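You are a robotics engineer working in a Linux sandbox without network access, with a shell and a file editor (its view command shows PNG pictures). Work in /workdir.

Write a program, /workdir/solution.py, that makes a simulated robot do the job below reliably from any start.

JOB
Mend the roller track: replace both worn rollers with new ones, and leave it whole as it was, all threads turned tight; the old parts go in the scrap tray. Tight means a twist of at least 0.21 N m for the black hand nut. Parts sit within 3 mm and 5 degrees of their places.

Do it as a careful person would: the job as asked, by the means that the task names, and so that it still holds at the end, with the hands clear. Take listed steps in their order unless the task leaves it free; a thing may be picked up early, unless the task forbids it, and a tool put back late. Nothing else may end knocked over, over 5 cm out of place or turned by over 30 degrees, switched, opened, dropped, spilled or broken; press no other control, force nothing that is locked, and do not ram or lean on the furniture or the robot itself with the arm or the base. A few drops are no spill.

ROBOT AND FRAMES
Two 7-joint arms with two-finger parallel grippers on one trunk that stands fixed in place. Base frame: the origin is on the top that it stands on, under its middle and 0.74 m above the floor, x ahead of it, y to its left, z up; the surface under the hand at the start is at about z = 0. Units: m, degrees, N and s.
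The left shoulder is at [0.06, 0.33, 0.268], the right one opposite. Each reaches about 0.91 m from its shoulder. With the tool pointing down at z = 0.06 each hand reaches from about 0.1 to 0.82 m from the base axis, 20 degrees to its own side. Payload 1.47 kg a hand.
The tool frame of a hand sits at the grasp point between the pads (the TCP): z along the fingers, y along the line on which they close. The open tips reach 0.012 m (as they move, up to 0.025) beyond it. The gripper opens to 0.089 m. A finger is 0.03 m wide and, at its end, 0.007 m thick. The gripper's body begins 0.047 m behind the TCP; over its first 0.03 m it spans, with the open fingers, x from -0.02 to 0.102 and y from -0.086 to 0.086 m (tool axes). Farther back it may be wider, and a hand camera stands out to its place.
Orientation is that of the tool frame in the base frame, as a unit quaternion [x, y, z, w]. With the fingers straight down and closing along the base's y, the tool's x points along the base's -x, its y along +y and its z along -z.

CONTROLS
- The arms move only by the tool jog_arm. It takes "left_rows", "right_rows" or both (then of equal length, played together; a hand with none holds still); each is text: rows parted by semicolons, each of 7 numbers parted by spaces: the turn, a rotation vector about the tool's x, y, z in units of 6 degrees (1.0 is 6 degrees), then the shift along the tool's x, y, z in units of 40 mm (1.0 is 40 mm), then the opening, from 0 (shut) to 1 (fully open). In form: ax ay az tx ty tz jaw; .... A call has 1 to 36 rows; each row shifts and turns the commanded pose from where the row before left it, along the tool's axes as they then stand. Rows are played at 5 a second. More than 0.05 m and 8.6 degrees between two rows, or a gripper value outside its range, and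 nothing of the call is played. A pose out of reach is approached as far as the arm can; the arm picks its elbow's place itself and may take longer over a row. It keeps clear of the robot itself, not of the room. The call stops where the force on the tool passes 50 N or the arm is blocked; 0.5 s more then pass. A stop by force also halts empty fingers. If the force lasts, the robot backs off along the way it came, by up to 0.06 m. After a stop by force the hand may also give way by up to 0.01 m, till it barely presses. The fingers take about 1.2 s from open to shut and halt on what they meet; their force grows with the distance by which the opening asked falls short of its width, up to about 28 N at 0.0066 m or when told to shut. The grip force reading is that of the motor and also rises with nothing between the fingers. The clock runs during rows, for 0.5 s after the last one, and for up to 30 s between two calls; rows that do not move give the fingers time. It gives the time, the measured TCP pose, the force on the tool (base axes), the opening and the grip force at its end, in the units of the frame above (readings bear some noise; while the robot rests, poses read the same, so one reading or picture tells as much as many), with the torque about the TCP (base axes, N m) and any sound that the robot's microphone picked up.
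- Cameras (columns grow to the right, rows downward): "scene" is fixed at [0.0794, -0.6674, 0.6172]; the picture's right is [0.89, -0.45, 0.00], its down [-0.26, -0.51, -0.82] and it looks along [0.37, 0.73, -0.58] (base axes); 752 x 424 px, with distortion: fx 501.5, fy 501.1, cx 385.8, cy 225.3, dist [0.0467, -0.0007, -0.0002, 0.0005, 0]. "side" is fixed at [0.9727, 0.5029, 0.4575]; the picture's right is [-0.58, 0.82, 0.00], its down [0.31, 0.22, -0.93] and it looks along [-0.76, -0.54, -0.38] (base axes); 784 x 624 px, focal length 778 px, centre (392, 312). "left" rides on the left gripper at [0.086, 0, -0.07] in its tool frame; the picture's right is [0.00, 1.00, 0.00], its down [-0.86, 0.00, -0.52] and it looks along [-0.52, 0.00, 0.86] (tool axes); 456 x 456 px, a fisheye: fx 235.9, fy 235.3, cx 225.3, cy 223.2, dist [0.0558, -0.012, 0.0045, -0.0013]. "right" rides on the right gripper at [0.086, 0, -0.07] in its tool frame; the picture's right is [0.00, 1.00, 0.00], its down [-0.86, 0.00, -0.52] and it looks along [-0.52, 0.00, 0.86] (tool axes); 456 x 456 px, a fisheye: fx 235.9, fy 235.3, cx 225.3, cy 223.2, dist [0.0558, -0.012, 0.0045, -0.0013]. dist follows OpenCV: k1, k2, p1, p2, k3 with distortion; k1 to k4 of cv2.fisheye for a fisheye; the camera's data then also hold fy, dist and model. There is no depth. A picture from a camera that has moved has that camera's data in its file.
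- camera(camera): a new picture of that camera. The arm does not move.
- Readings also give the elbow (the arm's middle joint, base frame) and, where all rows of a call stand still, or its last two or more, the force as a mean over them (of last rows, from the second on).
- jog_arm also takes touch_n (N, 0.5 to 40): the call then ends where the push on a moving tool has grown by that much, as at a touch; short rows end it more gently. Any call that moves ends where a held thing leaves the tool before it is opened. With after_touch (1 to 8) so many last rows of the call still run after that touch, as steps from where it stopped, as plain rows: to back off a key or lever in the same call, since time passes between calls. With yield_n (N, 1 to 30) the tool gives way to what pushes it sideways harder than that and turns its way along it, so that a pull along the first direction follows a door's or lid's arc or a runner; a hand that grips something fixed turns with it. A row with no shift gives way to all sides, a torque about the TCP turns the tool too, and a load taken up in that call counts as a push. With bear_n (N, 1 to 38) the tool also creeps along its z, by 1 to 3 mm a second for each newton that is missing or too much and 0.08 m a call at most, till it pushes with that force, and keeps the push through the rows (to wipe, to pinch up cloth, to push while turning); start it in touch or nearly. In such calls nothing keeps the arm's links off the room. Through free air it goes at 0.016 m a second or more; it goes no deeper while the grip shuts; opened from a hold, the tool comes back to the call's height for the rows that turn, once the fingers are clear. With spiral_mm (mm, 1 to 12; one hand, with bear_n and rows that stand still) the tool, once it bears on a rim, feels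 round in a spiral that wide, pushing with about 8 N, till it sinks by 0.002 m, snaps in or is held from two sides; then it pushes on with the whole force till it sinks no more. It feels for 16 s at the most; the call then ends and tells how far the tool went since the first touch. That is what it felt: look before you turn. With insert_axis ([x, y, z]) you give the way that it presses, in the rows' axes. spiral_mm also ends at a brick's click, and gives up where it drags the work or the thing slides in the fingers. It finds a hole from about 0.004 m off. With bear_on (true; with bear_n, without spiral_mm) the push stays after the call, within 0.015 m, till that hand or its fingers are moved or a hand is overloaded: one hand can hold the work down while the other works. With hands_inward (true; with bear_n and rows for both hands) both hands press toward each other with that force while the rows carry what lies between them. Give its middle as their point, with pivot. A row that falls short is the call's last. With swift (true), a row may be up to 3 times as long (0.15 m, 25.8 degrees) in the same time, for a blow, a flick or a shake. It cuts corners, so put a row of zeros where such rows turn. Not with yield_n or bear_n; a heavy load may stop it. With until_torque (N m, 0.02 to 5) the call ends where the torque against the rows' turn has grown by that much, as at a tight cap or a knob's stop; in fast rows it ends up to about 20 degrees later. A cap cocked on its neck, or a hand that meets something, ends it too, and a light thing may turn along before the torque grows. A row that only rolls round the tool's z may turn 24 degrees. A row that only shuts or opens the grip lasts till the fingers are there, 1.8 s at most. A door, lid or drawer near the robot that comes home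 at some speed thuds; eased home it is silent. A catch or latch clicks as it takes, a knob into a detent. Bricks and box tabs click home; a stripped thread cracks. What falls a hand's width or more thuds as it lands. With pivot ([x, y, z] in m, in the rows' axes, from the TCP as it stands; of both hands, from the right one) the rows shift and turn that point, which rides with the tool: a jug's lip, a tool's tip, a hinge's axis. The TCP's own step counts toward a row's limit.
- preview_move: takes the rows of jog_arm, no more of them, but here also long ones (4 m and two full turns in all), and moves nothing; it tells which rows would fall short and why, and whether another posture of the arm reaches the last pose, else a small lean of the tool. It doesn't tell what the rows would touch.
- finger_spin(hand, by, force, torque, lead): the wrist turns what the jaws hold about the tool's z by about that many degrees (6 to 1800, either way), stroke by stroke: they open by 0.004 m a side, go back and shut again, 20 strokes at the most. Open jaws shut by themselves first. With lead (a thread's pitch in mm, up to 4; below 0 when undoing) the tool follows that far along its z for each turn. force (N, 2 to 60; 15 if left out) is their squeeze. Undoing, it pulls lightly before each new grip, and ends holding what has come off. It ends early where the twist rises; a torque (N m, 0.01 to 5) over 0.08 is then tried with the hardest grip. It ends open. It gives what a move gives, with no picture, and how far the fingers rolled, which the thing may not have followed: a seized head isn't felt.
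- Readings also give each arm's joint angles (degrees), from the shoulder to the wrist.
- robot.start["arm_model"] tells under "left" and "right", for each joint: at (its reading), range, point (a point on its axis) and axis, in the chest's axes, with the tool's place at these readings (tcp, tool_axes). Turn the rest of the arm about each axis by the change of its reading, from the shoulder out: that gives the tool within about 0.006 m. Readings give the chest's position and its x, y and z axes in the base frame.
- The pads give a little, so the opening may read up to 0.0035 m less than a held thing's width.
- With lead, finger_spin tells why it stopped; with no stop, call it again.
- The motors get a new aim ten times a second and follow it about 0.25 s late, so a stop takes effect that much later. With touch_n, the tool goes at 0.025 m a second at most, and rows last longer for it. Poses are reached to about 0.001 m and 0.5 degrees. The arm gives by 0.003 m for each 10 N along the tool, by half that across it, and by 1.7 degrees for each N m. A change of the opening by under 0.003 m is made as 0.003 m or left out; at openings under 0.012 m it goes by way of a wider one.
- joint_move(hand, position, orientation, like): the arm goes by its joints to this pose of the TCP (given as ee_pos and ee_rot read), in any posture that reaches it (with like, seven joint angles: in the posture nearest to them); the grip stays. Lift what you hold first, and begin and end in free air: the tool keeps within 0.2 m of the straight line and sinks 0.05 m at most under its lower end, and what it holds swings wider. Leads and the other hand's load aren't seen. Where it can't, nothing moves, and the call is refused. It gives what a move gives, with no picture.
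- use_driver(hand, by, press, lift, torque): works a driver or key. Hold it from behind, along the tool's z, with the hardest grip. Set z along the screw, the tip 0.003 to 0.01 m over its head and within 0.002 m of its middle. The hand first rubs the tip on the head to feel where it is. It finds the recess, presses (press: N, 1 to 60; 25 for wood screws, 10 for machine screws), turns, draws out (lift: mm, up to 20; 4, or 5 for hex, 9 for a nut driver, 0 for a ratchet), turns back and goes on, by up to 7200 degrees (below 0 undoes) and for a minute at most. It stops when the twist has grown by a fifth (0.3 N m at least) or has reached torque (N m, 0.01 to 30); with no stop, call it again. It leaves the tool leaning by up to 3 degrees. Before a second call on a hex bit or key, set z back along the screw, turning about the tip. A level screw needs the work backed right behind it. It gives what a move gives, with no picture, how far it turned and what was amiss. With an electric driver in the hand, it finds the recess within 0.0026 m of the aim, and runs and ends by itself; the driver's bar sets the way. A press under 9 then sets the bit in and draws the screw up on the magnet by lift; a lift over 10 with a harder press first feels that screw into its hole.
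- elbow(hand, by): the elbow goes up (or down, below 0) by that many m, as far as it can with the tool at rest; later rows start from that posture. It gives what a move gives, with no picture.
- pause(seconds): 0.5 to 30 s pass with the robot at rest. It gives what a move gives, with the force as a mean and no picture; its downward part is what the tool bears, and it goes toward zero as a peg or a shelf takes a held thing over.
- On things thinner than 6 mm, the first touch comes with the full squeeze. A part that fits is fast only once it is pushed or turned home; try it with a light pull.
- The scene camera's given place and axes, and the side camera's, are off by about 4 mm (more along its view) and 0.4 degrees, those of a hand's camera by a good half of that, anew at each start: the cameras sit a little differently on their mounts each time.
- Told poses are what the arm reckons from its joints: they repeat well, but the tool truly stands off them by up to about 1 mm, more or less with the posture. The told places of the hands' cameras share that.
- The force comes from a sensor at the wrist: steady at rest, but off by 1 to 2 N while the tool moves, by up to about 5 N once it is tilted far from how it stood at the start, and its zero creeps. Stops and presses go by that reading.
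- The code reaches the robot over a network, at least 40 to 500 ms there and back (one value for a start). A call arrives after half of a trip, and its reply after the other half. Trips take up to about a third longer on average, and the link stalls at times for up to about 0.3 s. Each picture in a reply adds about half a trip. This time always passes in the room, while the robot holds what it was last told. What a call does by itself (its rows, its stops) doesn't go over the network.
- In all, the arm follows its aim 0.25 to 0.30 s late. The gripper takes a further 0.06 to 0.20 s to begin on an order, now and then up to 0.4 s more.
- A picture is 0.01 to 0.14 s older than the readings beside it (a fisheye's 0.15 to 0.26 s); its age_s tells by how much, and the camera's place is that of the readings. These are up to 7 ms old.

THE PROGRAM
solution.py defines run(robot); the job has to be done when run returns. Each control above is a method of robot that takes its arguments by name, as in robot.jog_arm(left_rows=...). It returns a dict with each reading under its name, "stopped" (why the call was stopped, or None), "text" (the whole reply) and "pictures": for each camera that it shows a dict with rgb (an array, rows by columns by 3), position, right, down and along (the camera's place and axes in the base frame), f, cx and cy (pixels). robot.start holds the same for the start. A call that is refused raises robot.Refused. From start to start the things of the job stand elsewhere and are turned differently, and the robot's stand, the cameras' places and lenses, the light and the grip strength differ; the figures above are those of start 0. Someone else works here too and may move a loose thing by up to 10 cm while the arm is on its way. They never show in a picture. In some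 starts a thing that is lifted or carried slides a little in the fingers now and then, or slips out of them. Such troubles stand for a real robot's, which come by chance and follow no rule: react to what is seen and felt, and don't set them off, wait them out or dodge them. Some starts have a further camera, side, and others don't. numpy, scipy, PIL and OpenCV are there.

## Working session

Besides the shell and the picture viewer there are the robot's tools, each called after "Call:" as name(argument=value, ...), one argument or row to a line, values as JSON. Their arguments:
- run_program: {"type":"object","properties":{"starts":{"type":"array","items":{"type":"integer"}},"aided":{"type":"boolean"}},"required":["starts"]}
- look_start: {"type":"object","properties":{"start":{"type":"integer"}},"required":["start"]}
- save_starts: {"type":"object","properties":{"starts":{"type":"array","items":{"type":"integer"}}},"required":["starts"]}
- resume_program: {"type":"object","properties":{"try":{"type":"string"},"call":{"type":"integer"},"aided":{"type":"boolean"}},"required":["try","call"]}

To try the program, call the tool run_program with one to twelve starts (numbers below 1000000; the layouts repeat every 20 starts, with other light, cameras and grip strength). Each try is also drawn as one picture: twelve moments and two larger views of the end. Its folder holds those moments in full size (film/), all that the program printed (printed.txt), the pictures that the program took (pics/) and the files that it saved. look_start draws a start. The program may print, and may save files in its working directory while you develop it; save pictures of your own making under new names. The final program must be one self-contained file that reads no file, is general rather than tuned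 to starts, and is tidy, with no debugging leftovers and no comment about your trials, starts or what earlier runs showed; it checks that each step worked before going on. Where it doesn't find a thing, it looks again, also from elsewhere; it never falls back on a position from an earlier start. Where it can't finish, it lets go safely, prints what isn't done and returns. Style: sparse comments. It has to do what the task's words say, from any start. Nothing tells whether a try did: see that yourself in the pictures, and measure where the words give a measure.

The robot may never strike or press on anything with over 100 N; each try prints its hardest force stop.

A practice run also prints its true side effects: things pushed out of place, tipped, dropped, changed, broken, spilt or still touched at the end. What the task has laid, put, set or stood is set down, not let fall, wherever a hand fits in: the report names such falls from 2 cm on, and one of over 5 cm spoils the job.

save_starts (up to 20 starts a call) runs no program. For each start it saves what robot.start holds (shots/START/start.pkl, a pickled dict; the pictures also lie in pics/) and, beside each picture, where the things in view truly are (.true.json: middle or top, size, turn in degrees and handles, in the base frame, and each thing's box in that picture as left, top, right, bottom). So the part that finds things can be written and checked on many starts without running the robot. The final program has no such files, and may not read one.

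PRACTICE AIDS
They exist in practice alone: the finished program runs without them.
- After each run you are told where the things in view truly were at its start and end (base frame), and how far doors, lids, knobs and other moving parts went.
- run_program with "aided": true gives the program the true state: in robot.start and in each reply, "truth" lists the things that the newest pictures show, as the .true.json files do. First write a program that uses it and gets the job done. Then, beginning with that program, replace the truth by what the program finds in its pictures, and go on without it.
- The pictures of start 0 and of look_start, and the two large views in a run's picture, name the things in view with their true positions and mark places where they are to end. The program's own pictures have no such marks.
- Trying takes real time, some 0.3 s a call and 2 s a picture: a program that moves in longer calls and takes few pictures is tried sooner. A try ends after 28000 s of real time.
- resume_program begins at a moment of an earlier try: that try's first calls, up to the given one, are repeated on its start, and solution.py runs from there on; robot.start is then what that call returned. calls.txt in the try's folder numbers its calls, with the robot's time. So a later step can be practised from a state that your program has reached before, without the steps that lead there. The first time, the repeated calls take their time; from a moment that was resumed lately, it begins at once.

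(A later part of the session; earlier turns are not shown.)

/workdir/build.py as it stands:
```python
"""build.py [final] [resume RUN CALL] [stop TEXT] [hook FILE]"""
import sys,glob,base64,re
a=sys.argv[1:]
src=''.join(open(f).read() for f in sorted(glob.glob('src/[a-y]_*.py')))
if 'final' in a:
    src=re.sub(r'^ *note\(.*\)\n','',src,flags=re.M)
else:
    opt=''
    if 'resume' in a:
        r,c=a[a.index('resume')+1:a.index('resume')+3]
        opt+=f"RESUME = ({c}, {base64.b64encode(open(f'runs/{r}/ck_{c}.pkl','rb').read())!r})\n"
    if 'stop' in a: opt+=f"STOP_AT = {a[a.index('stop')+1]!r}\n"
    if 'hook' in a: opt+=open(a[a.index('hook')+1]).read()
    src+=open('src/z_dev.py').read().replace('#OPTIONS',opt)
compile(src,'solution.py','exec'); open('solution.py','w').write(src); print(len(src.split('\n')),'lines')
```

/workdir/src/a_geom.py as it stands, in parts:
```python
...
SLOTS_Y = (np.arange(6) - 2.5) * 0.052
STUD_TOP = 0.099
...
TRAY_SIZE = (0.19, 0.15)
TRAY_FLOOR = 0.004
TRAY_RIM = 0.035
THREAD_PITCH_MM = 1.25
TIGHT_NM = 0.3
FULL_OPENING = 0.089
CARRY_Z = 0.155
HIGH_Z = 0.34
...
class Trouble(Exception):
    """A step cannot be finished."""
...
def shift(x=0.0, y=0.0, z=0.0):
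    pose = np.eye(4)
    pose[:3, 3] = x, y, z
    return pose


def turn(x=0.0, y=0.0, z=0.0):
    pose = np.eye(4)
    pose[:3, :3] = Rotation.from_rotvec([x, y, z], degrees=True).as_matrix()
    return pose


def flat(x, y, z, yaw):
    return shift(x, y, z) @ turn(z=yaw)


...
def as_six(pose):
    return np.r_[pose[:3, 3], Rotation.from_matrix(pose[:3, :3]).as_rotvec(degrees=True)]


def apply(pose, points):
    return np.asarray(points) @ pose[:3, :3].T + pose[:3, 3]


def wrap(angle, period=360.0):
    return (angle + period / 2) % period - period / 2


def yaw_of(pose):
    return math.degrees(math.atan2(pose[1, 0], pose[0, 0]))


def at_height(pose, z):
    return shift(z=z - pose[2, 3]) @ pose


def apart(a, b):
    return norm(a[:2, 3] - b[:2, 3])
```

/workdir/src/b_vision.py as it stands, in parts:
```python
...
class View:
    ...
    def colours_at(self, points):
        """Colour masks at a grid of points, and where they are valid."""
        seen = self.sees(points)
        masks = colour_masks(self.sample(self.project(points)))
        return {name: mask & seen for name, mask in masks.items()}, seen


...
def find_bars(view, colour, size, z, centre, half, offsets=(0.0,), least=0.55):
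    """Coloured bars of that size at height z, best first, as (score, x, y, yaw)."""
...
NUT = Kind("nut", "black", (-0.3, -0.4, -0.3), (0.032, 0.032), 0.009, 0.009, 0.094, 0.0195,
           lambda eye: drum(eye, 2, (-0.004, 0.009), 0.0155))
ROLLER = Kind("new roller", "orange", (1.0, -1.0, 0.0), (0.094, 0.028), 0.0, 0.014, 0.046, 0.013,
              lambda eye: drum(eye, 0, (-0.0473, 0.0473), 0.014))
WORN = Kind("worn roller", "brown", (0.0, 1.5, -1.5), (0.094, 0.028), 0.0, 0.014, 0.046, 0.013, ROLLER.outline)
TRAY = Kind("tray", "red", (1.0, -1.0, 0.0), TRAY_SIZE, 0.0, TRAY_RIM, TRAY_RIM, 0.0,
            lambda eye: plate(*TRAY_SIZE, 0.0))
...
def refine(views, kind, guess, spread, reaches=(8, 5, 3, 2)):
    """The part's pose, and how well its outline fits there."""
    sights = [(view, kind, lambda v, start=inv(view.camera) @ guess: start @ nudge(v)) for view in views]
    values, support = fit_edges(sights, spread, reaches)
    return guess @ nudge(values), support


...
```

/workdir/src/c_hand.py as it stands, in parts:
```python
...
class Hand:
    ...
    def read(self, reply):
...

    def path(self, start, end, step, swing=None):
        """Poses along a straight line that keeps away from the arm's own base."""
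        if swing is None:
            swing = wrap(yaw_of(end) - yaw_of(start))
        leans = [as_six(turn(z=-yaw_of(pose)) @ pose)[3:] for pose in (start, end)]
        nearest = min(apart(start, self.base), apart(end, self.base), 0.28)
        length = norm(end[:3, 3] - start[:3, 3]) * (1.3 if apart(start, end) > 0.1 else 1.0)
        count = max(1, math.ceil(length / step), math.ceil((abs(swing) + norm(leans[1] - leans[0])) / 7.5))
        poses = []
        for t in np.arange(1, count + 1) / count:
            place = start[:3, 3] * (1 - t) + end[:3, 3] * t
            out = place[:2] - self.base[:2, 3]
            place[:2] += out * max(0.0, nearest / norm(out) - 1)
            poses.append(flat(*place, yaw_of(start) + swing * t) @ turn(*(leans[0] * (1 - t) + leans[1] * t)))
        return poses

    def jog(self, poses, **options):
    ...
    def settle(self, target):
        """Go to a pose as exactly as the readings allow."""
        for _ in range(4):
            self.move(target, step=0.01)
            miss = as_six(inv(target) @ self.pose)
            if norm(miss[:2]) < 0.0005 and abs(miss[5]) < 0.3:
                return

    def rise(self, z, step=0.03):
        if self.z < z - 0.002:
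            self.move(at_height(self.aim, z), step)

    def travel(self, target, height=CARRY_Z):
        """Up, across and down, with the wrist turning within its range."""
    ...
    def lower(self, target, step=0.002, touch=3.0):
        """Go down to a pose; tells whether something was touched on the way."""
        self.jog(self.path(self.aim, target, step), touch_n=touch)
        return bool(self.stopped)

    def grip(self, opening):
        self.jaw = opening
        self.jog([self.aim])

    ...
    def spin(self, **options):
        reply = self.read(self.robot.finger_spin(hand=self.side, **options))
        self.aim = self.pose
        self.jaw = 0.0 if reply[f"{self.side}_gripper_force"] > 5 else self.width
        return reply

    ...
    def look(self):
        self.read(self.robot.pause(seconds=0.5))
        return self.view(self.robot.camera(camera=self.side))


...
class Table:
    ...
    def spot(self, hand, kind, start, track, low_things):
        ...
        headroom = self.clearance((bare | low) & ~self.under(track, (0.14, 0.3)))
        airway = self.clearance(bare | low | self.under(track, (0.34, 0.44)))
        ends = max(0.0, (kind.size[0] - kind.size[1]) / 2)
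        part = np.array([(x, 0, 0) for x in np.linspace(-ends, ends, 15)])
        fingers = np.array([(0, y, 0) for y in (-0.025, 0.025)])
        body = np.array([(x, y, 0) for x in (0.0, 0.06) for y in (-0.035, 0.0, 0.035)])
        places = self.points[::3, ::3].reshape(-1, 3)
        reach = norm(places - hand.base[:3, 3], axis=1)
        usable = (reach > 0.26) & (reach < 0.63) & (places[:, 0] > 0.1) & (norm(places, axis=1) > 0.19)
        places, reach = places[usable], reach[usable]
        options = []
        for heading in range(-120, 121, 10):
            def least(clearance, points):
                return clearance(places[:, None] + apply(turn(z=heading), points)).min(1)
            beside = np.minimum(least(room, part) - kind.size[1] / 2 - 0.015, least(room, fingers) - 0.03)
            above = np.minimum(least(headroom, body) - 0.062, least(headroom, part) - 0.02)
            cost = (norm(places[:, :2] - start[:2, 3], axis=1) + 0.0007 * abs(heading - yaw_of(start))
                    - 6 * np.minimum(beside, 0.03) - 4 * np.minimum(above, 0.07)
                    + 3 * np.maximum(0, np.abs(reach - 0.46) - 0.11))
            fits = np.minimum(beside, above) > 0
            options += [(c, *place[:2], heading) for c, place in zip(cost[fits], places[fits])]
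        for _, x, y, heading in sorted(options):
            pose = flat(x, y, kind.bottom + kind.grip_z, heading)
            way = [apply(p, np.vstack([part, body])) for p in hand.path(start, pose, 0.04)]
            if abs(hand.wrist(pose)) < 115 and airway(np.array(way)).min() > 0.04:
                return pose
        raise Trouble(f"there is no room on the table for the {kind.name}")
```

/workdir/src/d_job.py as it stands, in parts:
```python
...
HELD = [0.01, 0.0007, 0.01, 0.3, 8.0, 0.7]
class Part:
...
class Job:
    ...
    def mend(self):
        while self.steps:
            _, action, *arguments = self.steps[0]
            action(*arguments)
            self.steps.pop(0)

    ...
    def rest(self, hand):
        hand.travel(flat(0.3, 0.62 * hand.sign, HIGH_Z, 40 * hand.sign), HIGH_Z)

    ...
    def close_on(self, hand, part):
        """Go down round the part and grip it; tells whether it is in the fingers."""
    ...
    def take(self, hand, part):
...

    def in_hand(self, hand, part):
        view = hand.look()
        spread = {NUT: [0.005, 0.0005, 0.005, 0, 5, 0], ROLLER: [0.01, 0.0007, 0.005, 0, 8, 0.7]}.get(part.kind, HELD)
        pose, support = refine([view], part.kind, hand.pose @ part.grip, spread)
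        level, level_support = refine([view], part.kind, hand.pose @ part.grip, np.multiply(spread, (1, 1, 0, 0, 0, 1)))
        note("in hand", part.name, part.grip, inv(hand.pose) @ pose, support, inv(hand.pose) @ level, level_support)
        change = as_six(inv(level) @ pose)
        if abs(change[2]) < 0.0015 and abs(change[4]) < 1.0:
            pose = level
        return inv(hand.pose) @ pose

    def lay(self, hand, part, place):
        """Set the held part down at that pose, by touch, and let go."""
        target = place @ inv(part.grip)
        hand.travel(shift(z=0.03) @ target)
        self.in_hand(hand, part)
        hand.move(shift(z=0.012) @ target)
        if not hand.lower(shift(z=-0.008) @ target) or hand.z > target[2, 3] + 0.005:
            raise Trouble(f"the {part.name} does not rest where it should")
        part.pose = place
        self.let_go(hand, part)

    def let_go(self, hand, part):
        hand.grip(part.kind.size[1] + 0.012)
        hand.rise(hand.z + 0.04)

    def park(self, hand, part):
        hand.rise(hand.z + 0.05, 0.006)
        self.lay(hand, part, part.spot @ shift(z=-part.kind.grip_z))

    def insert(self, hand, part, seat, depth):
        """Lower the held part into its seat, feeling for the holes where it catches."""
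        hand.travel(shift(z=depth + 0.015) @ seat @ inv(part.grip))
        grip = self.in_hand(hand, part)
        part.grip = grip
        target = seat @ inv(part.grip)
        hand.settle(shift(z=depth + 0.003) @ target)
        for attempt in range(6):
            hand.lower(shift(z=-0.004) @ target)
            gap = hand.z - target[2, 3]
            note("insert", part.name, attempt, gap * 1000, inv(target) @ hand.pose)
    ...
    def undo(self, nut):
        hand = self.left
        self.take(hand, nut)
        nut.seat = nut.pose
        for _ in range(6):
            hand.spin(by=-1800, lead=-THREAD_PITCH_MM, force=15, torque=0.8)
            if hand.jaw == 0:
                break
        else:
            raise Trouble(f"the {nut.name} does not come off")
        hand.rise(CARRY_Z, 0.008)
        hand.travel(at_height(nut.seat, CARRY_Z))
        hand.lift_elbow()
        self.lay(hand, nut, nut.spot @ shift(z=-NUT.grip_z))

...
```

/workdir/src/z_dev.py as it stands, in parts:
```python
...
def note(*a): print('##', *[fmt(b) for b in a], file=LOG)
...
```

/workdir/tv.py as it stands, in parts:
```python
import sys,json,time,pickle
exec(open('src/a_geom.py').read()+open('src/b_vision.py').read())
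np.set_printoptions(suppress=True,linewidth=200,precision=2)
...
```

```bash
cd /workdir && for r in 3 5 7 8; do echo == $r; grep -E '## (in hand|insert|cand)' runs/009_start$r/log.txt | sed -E 's/\| 0.0 0.0 0.0>/>/; s/## //' | cut -c1-150; grep '## locate' runs/009_start$r/log.txt | awk '$NF<0.85' | cut -c1-120; done
```

```text
== 3
in hand near nut <-0.4 0.0 -19.7 > <0.1 -0.4 -18.2 | -0.0 1.1 -0.0> 0.784 <-1.4 -0.5 -19.7 | 0.0 0.0 0.0> 0.757
in hand far nut <0.0 0.0 -19.2 > <0.2 0.3 -20.0 | 0.0 2.0 0.0> 0.889 <1.0 0.3 -19.2 | 0.0 0.0 0.0> 0.889
in hand bridge <-0.6 0.0 -21.7 > <-0.9 0.2 -22.3 | -0.0 0.3 -0.1> 0.898 <-0.6 0.2 -21.7 | 0.0 0.0 -0.1> 0.899
in hand near rail <0.1 0.0 -18.6 > <0.6 0.2 -18.9 | -0.0 -0.5 0.2> 1.000 <0.7 0.2 -18.6 | 0.0 0.0 0.1> 1.000
in hand far rail <-0.2 0.0 -19.0 > <0.1 0.2 -19.5 | -0.0 -0.7 0.0> 0.984 <0.3 0.2 -19.0 | 0.0 0.0 -0.0> 0.983
in hand worn roller <-0.5 0.0 -11.6 > <-4.7 -0.7 -18.1 | -0.0 3.4 0.1> 0.242 <3.1 -1.6 -11.6 | 0.0 -0.0 -0.5> 0.284
in hand worn roller <-1.1 0.0 -13.0 > <-3.2 -1.2 -17.5 | -0.0 2.3 0.2> 0.203 <2.1 -1.9 -13.0 | 0.0 -0.0 -0.2> 0.194
in hand new roller <-0.2 0.0 -13.0 > <1.8 0.1 -12.1 | 0.0 0.7 0.2> 0.661 <-0.3 0.1 -13.0 | -0.0 0.0 0.2> 0.852
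insert new roller 0 0.212 <0.4 -0.0 0.2 | -0.1 0.2 0.0>
in hand new roller <0.1 0.0 -12.6 > <1.4 0.1 -12.3 | -0.0 0.4 -0.1> 0.683 <-0.0 0.1 -12.6 | -0.0 -0.0 -0.0> 0.852
insert new roller 0 0.012 <0.5 -0.3 0.0 | 0.1 -0.1 -0.4>
in hand far rail <-0.4 0.0 -18.9 > <-0.9 0.2 -19.3 | -0.0 -0.8 0.2> 1.000 <-0.8 0.3 -18.9 | 0.0 -0.0 0.2> 1.000
insert far rail 0 0.248 <-0.0 0.5 0.2 | -0.0 0.1 -0.1>
in hand near rail <-0.8 0.0 -19.1 > <-1.0 -0.1 -19.3 | 0.0 -0.6 0.0> 0.983 <-0.9 -0.1 -19.1 | 0.0 -0.0 0.0> 0.966
insert near rail 0 -0.322 <0.2 -0.1 -0.3 | 0.1 0.1 -0.3>
in hand bridge <-0.6 0.0 -21.7 > <-0.6 0.2 -21.6 | -0.0 0.3 0.1> 0.876 <-0.6 0.2 -21.7 | 0.0 0.0 0.1> 0.851
insert bridge 0 -0.557 <0.2 0.6 -0.6 | -0.0 -0.1 0.2>
in hand near nut <0.0 0.0 -19.4 > <0.0 0.2 -19.3 | -0.0 0.1 0.0> 0.944 <-0.1 0.2 -19.4 | -0.0 -0.0 0.0> 0.944
insert near nut 0 0.015 <-0.0 -0.4 0.0 | 0.1 -0.2 0.1>
in hand far nut <0.1 0.0 -19.6 > <0.4 0.2 -19.1 | 0.0 1.3 0.0> 1.000 <0.0 0.2 -19.6 | 0.0 -0.0 0.0> 0.972
insert far nut 0 0.550 <0.2 -0.1 0.5 | -0.1 0.0 -0.0>
## locate new roller <416.0 340.0 25.0 | 0.0 0.0 -6.0> <418.3 342.2 24.7 | 0.0 0.0 -4.3> 0.817
## locate new roller <412.0 280.0 25.0 | 0.0 0.0 -6.0> <413.9 282.2 24.9 | 0.0 -0.0 -4.4> 0.817
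== 5
in hand near nut <-0.5 0.0 -19.5 > <-0.9 -0.3 -18.5 | -0.0 0.5 -0.0> 0.973 <-1.9 -0.3 -19.5 | 0.0 0.0 -0.0> 0.973
in hand far nut <-0.8 0.0 -19.6 > <-1.1 -0.3 -18.3 | -0.0 -0.6 -0.0> 0.919 <-2.3 -0.3 -19.6 | -0.0 -0.0 0.0> 0.943
in hand bridge <-0.1 0.0 -21.3 > <0.4 -0.6 -21.4 | 0.0 0.2 -0.0> 0.978 <0.5 -0.6 -21.3 | -0.0 -0.0 0.0> 0.967
in hand near rail <-0.5 0.0 -19.2 > <-0.5 -0.5 -20.0 | 0.0 -0.5 -0.0> 1.000 <-0.5 -0.5 -19.2 | 0.0 0.0 -0.0> 0.902
in hand far rail <0.3 0.0 -19.3 > <-0.1 -0.6 -19.6 | 0.0 -0.7 0.1> 1.000 <0.1 -0.6 -19.3 | -0.0 -0.0 0.1> 1.000
in hand worn roller <-0.3 0.0 -13.2 > <8.4 0.6 -10.2 | 0.0 -2.7 -0.1> 0.159 <6.5 1.2 -13.2 | -0.0 0.0 0.4> 0.154
in hand worn roller <-0.1 0.0 -13.2 > <1.1 -0.5 -12.6 | 0.0 0.6 0.0> 0.328 <-0.6 -0.5 -13.2 | -0.0 0.0 -0.0> 0.344
in hand new roller <-0.4 0.0 -13.0 > <1.1 -0.6 -12.2 | 0.0 0.6 0.0> 0.677 <-0.8 -0.6 -13.0 | -0.0 0.0 0.0> 0.831
insert new roller 0 -0.102 <0.1 -0.1 -0.1 | 0.2 -0.0 0.0>
in hand new roller <-0.3 0.0 -12.7 > <1.3 -0.4 -12.0 | 0.0 0.3 0.1> 0.683 <-0.3 -0.4 -12.7 | 0.0 0.0 0.1> 0.820
insert new roller 0 -0.004 <-0.6 -0.1 -0.0 | -0.0 0.1 0.0>
in hand far rail <0.3 0.0 -19.5 > <-0.0 -0.6 -19.4 | 0.0 -0.7 0.1> 0.984 <-0.1 -0.7 -19.5 | -0.0 -0.0 0.1> 0.918
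insert far rail 0 38.483 <0.1 0.5 38.5 | 0.2 -0.2 -0.2>
insert far rail 1 -0.917 <-1.1 -0.3 -0.9 | 0.4 -0.4 -1.5>
in hand near rail <0.3 0.0 -19.2 > <-0.2 -0.6 -19.5 | 0.0 -0.7 0.2> 0.967 <-0.0 -0.6 -19.2 | 0.0 -0.0 0.2> 0.934
insert near rail 0 -0.538 <0.4 0.1 -0.5 | 0.1 0.1 0.1>
in hand bridge <0.2 0.0 -21.1 > <0.3 -0.5 -20.9 | 0.0 0.2 0.0> 0.933 <0.1 -0.5 -21.1 | 0.0 -0.0 0.0> 0.876
insert bridge 0 -0.139 <0.5 0.1 -0.1 | -0.1 0.1 0.1>
in hand near nut <-0.4 0.0 -20.4 > <0.1 -0.6 -20.5 | -0.0 0.5 -0.0> 0.943 <0.2 -0.6 -20.4 | 0.0 -0.0 0.0> 0.943
insert near nut 0 0.012 <0.5 -0.4 0.0 | 0.1 -0.1 0.2>
in hand far nut <0.7 0.0 -19.3 > <0.6 -0.7 -18.8 | 0.0 0.9 0.0> 0.917 <0.2 -0.7 -19.3 | 0.0 -0.0 0.0> 0.914
insert far nut 0 0.020 <-0.5 -0.1 0.0 | 0.1 -0.0 0.1>
## locate new roller <366.0 434.0 25.0 | 0.0 0.0 -18.0> <365.8 430.9 25.0 | -0.0 0.0 -18.6> 0.817
## locate new roller <386.0 488.0 25.0 | 0.0 0.0 -18.0> <384.8 487.6 25.0 | -0.0 0.0 -18.5> 0.829
== 7
in hand near nut <0.1 0.0 -18.7 > <0.2 -0.3 -17.5 | 0.0 1.3 -0.0> 1.000 <-1.0 -0.3 -18.7 | 0.0 -0.0 -0.0> 1.000
in hand far nut <-0.4 0.0 -19.4 > <-0.4 -0.5 -19.6 | 0.0 0.5 0.0> 0.944 <-0.2 -0.5 -19.4 | 0.0 -0.0 -0.0> 0.944
in hand bridge <-0.5 0.0 -21.4 > <-0.7 0.2 -21.8 | 0.0 0.2 -0.1> 0.977 <-0.5 0.2 -21.4 | -0.0 0.0 -0.1> 0.955
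in hand near rail <0.0 0.0 -19.7 > <-0.4 0.1 -19.9 | -0.0 -0.7 0.1> 1.000 <-0.3 0.1 -19.7 | 0.0 -0.0 0.1> 1.000
in hand far rail <-0.5 0.0 -19.1 > <-0.2 -0.2 -19.2 | 0.0 -0.4 -0.0> 0.967 <-0.1 -0.2 -19.1 | -0.0 -0.0 -0.0> 0.984
in hand worn roller <0.3 0.0 -13.3 > <1.7 -1.6 -20.6 | 0.0 8.7 0.4> 0.169 <2.2 -2.8 -13.3 | 0.0 -0.0 -0.1> 0.182
in hand worn roller <-1.3 0.0 -13.3 > <1.6 0.1 -11.4 | -0.0 -1.5 -0.1> 0.063 <2.7 0.2 -13.3 | -0.0 0.0 -0.2> 0.067
in hand new roller <-0.3 0.0 -13.6 > <1.2 0.3 -12.8 | -0.0 0.2 -0.0> 0.689 <-0.2 0.4 -13.6 | 0.0 -0.0 -0.0> 0.823
insert new roller 0 -0.172 <-0.2 0.5 -0.2 | 0.2 -0.0 0.2>
in hand new roller <-0.7 0.0 -12.7 > <2.6 -0.2 -11.5 | -0.0 0.5 -0.1> 0.672 <-0.5 -0.1 -12.7 | 0.0 0.0 -0.1> 0.790
insert new roller 0 -0.158 <0.3 -0.0 -0.2 | -0.2 0.0 0.2>
in hand far rail <-0.2 0.0 -18.9 > <-0.8 0.2 -19.4 | -0.0 -0.6 -0.1> 1.000 <-0.7 0.2 -18.9 | 0.0 0.0 -0.1> 1.000
insert far rail 0 0.463 <0.2 0.4 0.5 | 0.1 -0.1 0.0>
in hand near rail <-0.6 0.0 -19.0 > <-0.2 0.3 -19.4 | -0.0 -0.3 0.1> 0.882 <-0.1 0.3 -19.0 | 0.0 -0.0 0.1> 0.967
insert near rail 0 0.030 <0.7 0.4 0.0 | 0.2 0.1 -0.0>
in hand bridge <0.5 0.0 -21.7 > <0.6 -0.5 -21.0 | 0.0 0.3 0.1> 0.955 <0.5 -0.4 -21.7 | -0.0 0.0 0.1> 0.784
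insert bridge 0 -0.968 <0.2 -0.2 -1.0 | -0.1 0.1 -0.0>
candidate 0.939 <299.4 466.0 9.0 > <298.8 465.8 9.0 | 0.0 0.0 0.0> 1.000
candidate 0.934 <469.4 678.0 9.0 > <470.0 679.8 9.0 | 0.0 0.0 0.0> 1.000
candidate 0.478 <343.4 294.0 9.0 > <343.8 293.6 9.0 | 0.0 0.0 0.0> 0.333
candidate 0.464 <419.4 292.0 9.0 > <417.0 293.4 9.0 | 0.0 0.0 0.0> 0.286
in hand near nut <0.3 0.0 -19.7 > <-0.1 -0.1 -19.7 | 0.0 -0.1 0.0> 0.968 <-0.2 -0.2 -19.7 | -0.0 0.0 -0.0> 0.968
insert near nut 0 0.240 <-0.2 0.0 0.2 | -0.0 0.1 -0.0>
in hand far nut <0.4 0.0 -19.4 > <0.2 -0.2 -19.2 | 0.0 1.0 -0.0> 0.946 <0.1 -0.2 -19.4 | 0.0 0.0 -0.0> 0.946
insert far nut 0 0.682 <-0.0 0.1 0.7 | 0.0 -0.0 0.1>
## locate new roller <428.0 476.0 25.0 | 0.0 0.0 -6.0> <432.5 474.2 24.7 | 0.0 -0.0 -5.3> 0.805
## locate new roller <422.0 418.0 25.0 | 0.0 0.0 -6.0> <426.6 414.5 24.7 | 0.0 -0.0 -5.3> 0.805
## locate near nut <305.4 530.0 9.0 | 0.0 0.0 0.0> <305.4 530.0 9.0 | 0.0 0.0 0.0> 0.000
== 8
in hand near nut <0.4 0.0 -19.9 > <-0.6 0.3 -19.9 | 0.0 1.5 -0.0> 0.892 <-0.7 0.3 -19.9 | -0.0 -0.0 -0.0> 0.865
in hand far nut <0.7 0.0 -18.9 > <0.3 0.3 -19.5 | 0.0 -0.1 0.0> 0.944 <0.9 0.3 -18.9 | 0.0 0.0 0.0> 0.970
in hand bridge <0.3 0.0 -21.4 > <0.0 0.2 -22.0 | -0.0 0.4 0.6> 1.000 <0.3 0.2 -21.4 | 0.0 -0.0 0.6> 1.000
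in hand near rail <0.7 0.0 -19.4 > <0.9 -0.2 -19.7 | -0.0 -0.5 0.2> 1.000 <1.0 -0.2 -19.4 | 0.0 -0.0 0.2> 1.000
in hand far rail <0.4 0.0 -19.4 > <0.7 0.3 -19.8 | -0.0 -1.0 0.3> 1.000 <0.8 0.3 -19.4 | -0.0 -0.0 0.3> 1.000
in hand worn roller <0.5 0.0 -13.8 > <0.8 0.1 -17.8 | -0.0 4.3 -0.1> 0.190 <2.6 -0.5 -13.8 | 0.0 -0.0 -0.7> 0.197
in hand worn roller <-0.4 0.0 -14.3 > <3.1 -0.1 -14.5 | 0.0 2.1 0.0> 0.095 <0.8 -0.2 -14.3 | 0.0 0.0 -0.4> 0.115
in hand new roller <0.1 0.0 -13.2 > <1.4 0.3 -12.8 | 0.0 0.6 0.4> 0.900 <-0.1 0.3 -13.2 | -0.0 -0.0 0.4> 0.839
insert new roller 0 -0.174 <0.7 -0.5 -0.2 | -0.1 -0.1 0.2>
in hand new roller <-0.1 0.0 -13.5 > <0.2 0.7 -13.6 | 0.0 0.1 0.4> 0.810 <0.0 0.7 -13.5 | -0.0 0.0 0.4> 0.810
insert new roller 0 0.040 <-0.3 -0.2 0.0 | -0.0 -0.1 0.1>
in hand far rail <0.4 0.0 -19.9 > <0.4 0.0 -19.8 | -0.0 -0.4 0.2> 1.000 <0.5 0.0 -19.9 | 0.0 -0.0 0.2> 1.000
insert far rail 0 -0.256 <0.4 0.7 -0.3 | -0.1 -0.1 0.0>
in hand near rail <0.5 0.0 -19.6 > <0.4 -0.4 -19.9 | 0.0 -0.7 0.3> 0.983 <0.5 -0.4 -19.6 | -0.0 0.0 0.4> 0.983
insert near rail 0 -0.185 <0.5 0.0 -0.2 | -0.1 -0.1 -0.2>
in hand bridge <0.1 0.0 -21.5 > <0.1 0.4 -21.4 | -0.0 0.6 0.4> 0.910 <0.2 0.4 -21.5 | -0.0 0.0 0.4> 0.831
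insert bridge 0 -0.032 <0.3 0.2 -0.0 | 0.4 0.1 0.3>
in hand near nut <-0.6 0.0 -19.5 > <0.1 0.3 -19.0 | 0.0 -0.1 0.0> 0.972 <-0.4 0.3 -19.5 | -0.0 0.0 0.0> 0.973
insert near nut 0 0.319 <0.1 0.0 0.3 | -0.1 0.0 -0.2>
in hand far nut <0.2 0.0 -19.6 > <-0.2 0.5 -19.3 | 0.0 0.0 0.0> 0.971 <-0.4 0.5 -19.6 | 0.0 -0.0 0.0> 0.972
insert far nut 0 0.210 <0.1 -0.0 0.2 | 0.3 -0.1 0.1>
## locate new roller <514.0 356.0 25.0 | 0.0 0.0 -24.0> <515.4 352.9 24.9 | -0.0 0.0 -25.3> 0.829
## locate new roller <488.0 302.0 25.0 | 0.0 0.0 -24.0> <489.1 299.3 24.7 | -0.0 0.0 -25.4> 0.817
```

```bash
cd /workdir && python3 - <<'EOF'
p='src/c_hand.py'; s=open(p).read()
s=s.replace("""        usable = (reach > 0.26) & (reach < 0.63) & (places[:, 0] > 0.1) & (norm(places, axis=1) > 0.19)
        places, reach = places[usable], reach[usable]
""","""        trunk = hand.trunk_gap(places)
        usable = (reach > 0.26) & (reach < 0.63) & (places[:, 0] > 0.1) & (trunk > 0.15)
        places, reach, trunk = places[usable], reach[usable], trunk[usable]
""").replace("""+ 3 * np.maximum(0, np.abs(reach - 0.46) - 0.11))""","""+ 3 * np.maximum(0, np.abs(reach - 0.46) - 0.11) + 4 * np.maximum(0, 0.22 - trunk))""")
s=s.replace("""    def path(self""","""    def trunk_gap(self, places):
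        \"\"\"How far from the trunk the arm passes when it reaches to these places.\"\"\"
        base = self.base[:2, 3]
        out = places[..., :2] - base
        share = np.clip(-(out @ base) / ((out**2).sum(-1) + 1e-9), 0, 1)
        return norm(base + share[..., None] * out, axis=-1)

    def strain(self, pose):
        \"\"\"Above 1 where the place is too near or too far for this arm.\"\"\"
        return max(abs(apart(pose, self.base) - 0.45) / 0.25, 0.115 / self.trunk_gap(pose[:3, 3]))

    def path(self""")
open(p,'w').write(s)
p='src/b_vision.py'; s=open(p).read()
s=s.replace('''"brown", (0.0, 1.5, -1.5)''','''"brown", (1.0, 0.0, -1.0)''')
open(p,'w').write(s)

p='src/d_job.py'; s=open(p).read()
a=s.index("    def in_hand(")
s=s[:a]+'''    def in_hand(self, hand, part):
        """Measure how the part hangs in the fingers."""
        kind = part.kind
        if kind is WORN:
            return
        view = hand.look()
        spread = {NUT: [0.005, 0.0005, 0.005, 0, 5, 0], ROLLER: [0.01, 0.0007, 0.005, 0, 8, 0.7]}.get(kind, HELD)
        pose, support = refine([view], kind, hand.pose @ part.grip, spread)
        level, level_support = refine([view], kind, hand.pose @ part.grip, np.multiply(spread, (1, 1, 0, 0, 0, 1)))
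        note("in hand", part.name, part.grip, inv(hand.pose) @ pose, support, inv(hand.pose) @ level, level_support)
        change = as_six(inv(level) @ pose)
        if level_support > support or (abs(change[2]) < 0.0015 and abs(change[4]) < (3.0 if kind is NUT else 1.2)):
            pose = level
        part.grip = inv(hand.pose) @ pose

    def let_go(self, hand, part):
        hand.grip(part.kind.size[1] + 0.012)
        hand.rise(hand.z + 0.04)

    def touch_down(self, hand, part, place):
        """Lower the held part to that pose; tells whether it came to rest there."""
        target = place @ inv(part.grip)
        if not hand.lower(shift(z=0.01) @ target, 0.005):
            hand.lower(shift(z=-0.008) @ target)
        note("down", part.name, inv(target) @ hand.pose)
        return hand.stopped and abs(hand.z - target[2, 3]) < 0.005

    def park(self, hand, part):
        hand.rise(hand.z + 0.05, 0.008)
        place = part.spot @ shift(z=-part.kind.grip_z)
        hand.travel(shift(z=0.045) @ place @ inv(part.grip))
        self.in_hand(hand, part)
        if not self.touch_down(hand, part, place):
            raise Trouble(f"the {part.name} does not rest where it should")
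        part.pose = place
        self.let_go(hand, part)

    def insert(self, hand, part, seat, depth):
        """Lower the held part into its seat, feeling for the holes where it catches."""
        hand.travel(shift(z=depth + 0.015) @ seat @ inv(part.grip))
        self.in_hand(hand, part)
        target = seat @ inv(part.grip)
        hand.settle(shift(z=depth + 0.003) @ target)
        for attempt in range(6):
            hand.lower(shift(z=-0.004) @ target)
            gap = hand.z - target[2, 3]
            note("insert", part.name, attempt, gap * 1000, inv(target) @ hand.pose)
            if gap < 0.0025:
                return
            hand.jog([hand.aim] * 3, bear_n=8, spiral_mm=3)
        raise Trouble(f"the {part.name} does not go into its seat")

    def check_seat(self, hand, part, seat):
        pose, support = refine([hand.look()], part.kind, seat, np.maximum(part.kind.lying, [0, 0, 0.004, 0, 0, 0]))
        note("seated", part.name, inv(seat) @ pose, support)
        part.pose = seat

    # ---- the steps

    def undo(self, nut):
        hand = self.left
        self.take(hand, nut)
        nut.seat = nut.pose
        for _ in range(6):
            hand.spin(by=-1800, lead=-THREAD_PITCH_MM, force=15, torque=0.8)
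            if hand.jaw == 0:
                break
        else:
            raise Trouble(f"the {nut.name} does not come off")
        hand.rise(CARRY_Z, 0.008)
        self.park(hand, nut)

    def take_off(self, part):
        self.take(self.left, part)
        part.seat = part.pose
        self.park(self.left, part)

    def find_worn(self):
        hand = self.left
        hand.jaw = FULL_OPENING
        hand.travel(self.track @ shift(-0.05, 0, 0.19))
        view = hand.look()
        x, y = np.meshgrid(np.linspace(-0.035, 0.035, 30), np.linspace(-0.006, 0.006, 5))
        shares = []
        for slot in SLOTS_Y:
            masks, seen = view.colours_at(apply(self.track, np.stack([x, y + slot, x * 0 + 0.052], -1)))
            shares.append(masks["orange"].sum() / max(1, seen.sum()))
        note("orange", shares)
        self.slots = [self.track @ shift(0, y, ROLLER.seat_z) for y, share in zip(SLOTS_Y, shares) if share < 0.5]
        if len(self.slots) != 2:
            raise Trouble("the two worn rollers are not told from the others")

    def measure_tray(self, hand):
        view = hand.look()
        guesses = [self.tray] + [flat(x, y, TRAY_RIM, yaw) for _, x, y, yaw in
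                                 find_bars(view, "red", TRAY_SIZE, 0.02, self.tray[:2, 3], 0.25, least=0.3)[:1]]
        fits = [refine([view], TRAY, guess @ turn(z=quarter), [0.02, 0.02, 0.001, 0, 0, 10], (20, 12, 6, 3))
                for guess in guesses for quarter in (0, 90)]
        pose, support = max(fits, key=lambda fit: fit[1])
        note("tray", pose, [fit[1] for fit in fits])
        self.tray = flat(*pose[:2, 3], TRAY_RIM, wrap(yaw_of(pose), 180))

    def scrap(self, index):
        slot = self.slots[index]
        hand = min(self.left, self.right, key=lambda h: max(h.strain(self.tray), h.strain(slot), 0.8))
        self.rest(self.right if hand is self.left else self.left)
        worn = Part(WORN, "worn roller", slot)
        hand.travel(at_height(slot, CARRY_Z), HIGH_Z if hand.z > 0.3 else CARRY_Z)
        if not self.close_on(hand, worn):
            raise Trouble("the worn roller cannot be gripped")
        hand.rise(hand.z + 0.04, 0.008)
        hand.travel(at_height(self.tray, CARRY_Z) @ shift(-0.02))
        self.measure_tray(hand)
        place = self.tray @ shift(0, 0.05 * index - 0.025, TRAY_FLOOR + 0.014 - TRAY_RIM)
        hand.travel(shift(z=0.045) @ place @ inv(worn.grip))
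        if not self.touch_down(hand, worn, place):
            raise Trouble("the worn roller does not rest where it should")
        self.measure_tray(hand)
        self.let_go(hand, worn)

    def renew(self, index):
        hand, roller = self.left, self.spares[index]
        self.rest(self.right)
        hand.travel(at_height(roller.pose, CARRY_Z), HIGH_Z if hand.z > 0.3 else CARRY_Z)
        self.take(hand, roller)
        hand.rise(hand.z + 0.03, 0.008)
        self.insert(hand, roller, self.slots[index], 0.024)
        self.let_go(hand, roller)
        self.check_seat(hand, roller, self.slots[index])

    def put_back(self, part):
        hand = self.left
        self.take(hand, part)
        self.insert(hand, part, part.seat, STUD_TOP - part.kind.seat_z + part.kind.bottom)
        self.let_go(hand, part)
        self.check_seat(hand, part, part.seat)

    def do_up(self, nut):
        hand = self.left
        self.take(hand, nut)
        start = shift(z=0.0075) @ nut.seat
        self.insert(hand, nut, start, 0.0065)
        hand.grip(NUT.size[1] + 0.012)
        hand.settle(start @ shift(z=NUT.grip_z))
        for _ in range(6):
            hand.spin(by=1800, lead=THREAD_PITCH_MM, force=15, torque=TIGHT_NM)
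            if hand.stopped:
                break
        hand.spin(by=90, force=15, torque=TIGHT_NM)
        hand.travel(at_height(nut.seat, CARRY_Z))
        self.check_seat(hand, nut, nut.seat)

    def inspect(self):
        self.left.jaw = FULL_OPENING
        self.left.travel(self.track @ shift(-0.03, 0, 0.2))
        self.left.look()


def run(robot):
    job = Job(robot)
    try:
        job.mend()
    except (Trouble, robot.Refused) as trouble:
        print(f"Stopped: {trouble}. Not done: " + "; ".join(step[0] for step in job.steps[:2]))
        job.left.rise(job.left.z + 0.05)
        job.left.look()
'''
s=s.replace("""        hand.rise(CARRY_Z, 0.008)
        self.park(hand, nut)""","""        self.park(hand, nut)""")
open(p,'w').write(s)
EOF
python3 build.py
```

```text
1010 lines
```

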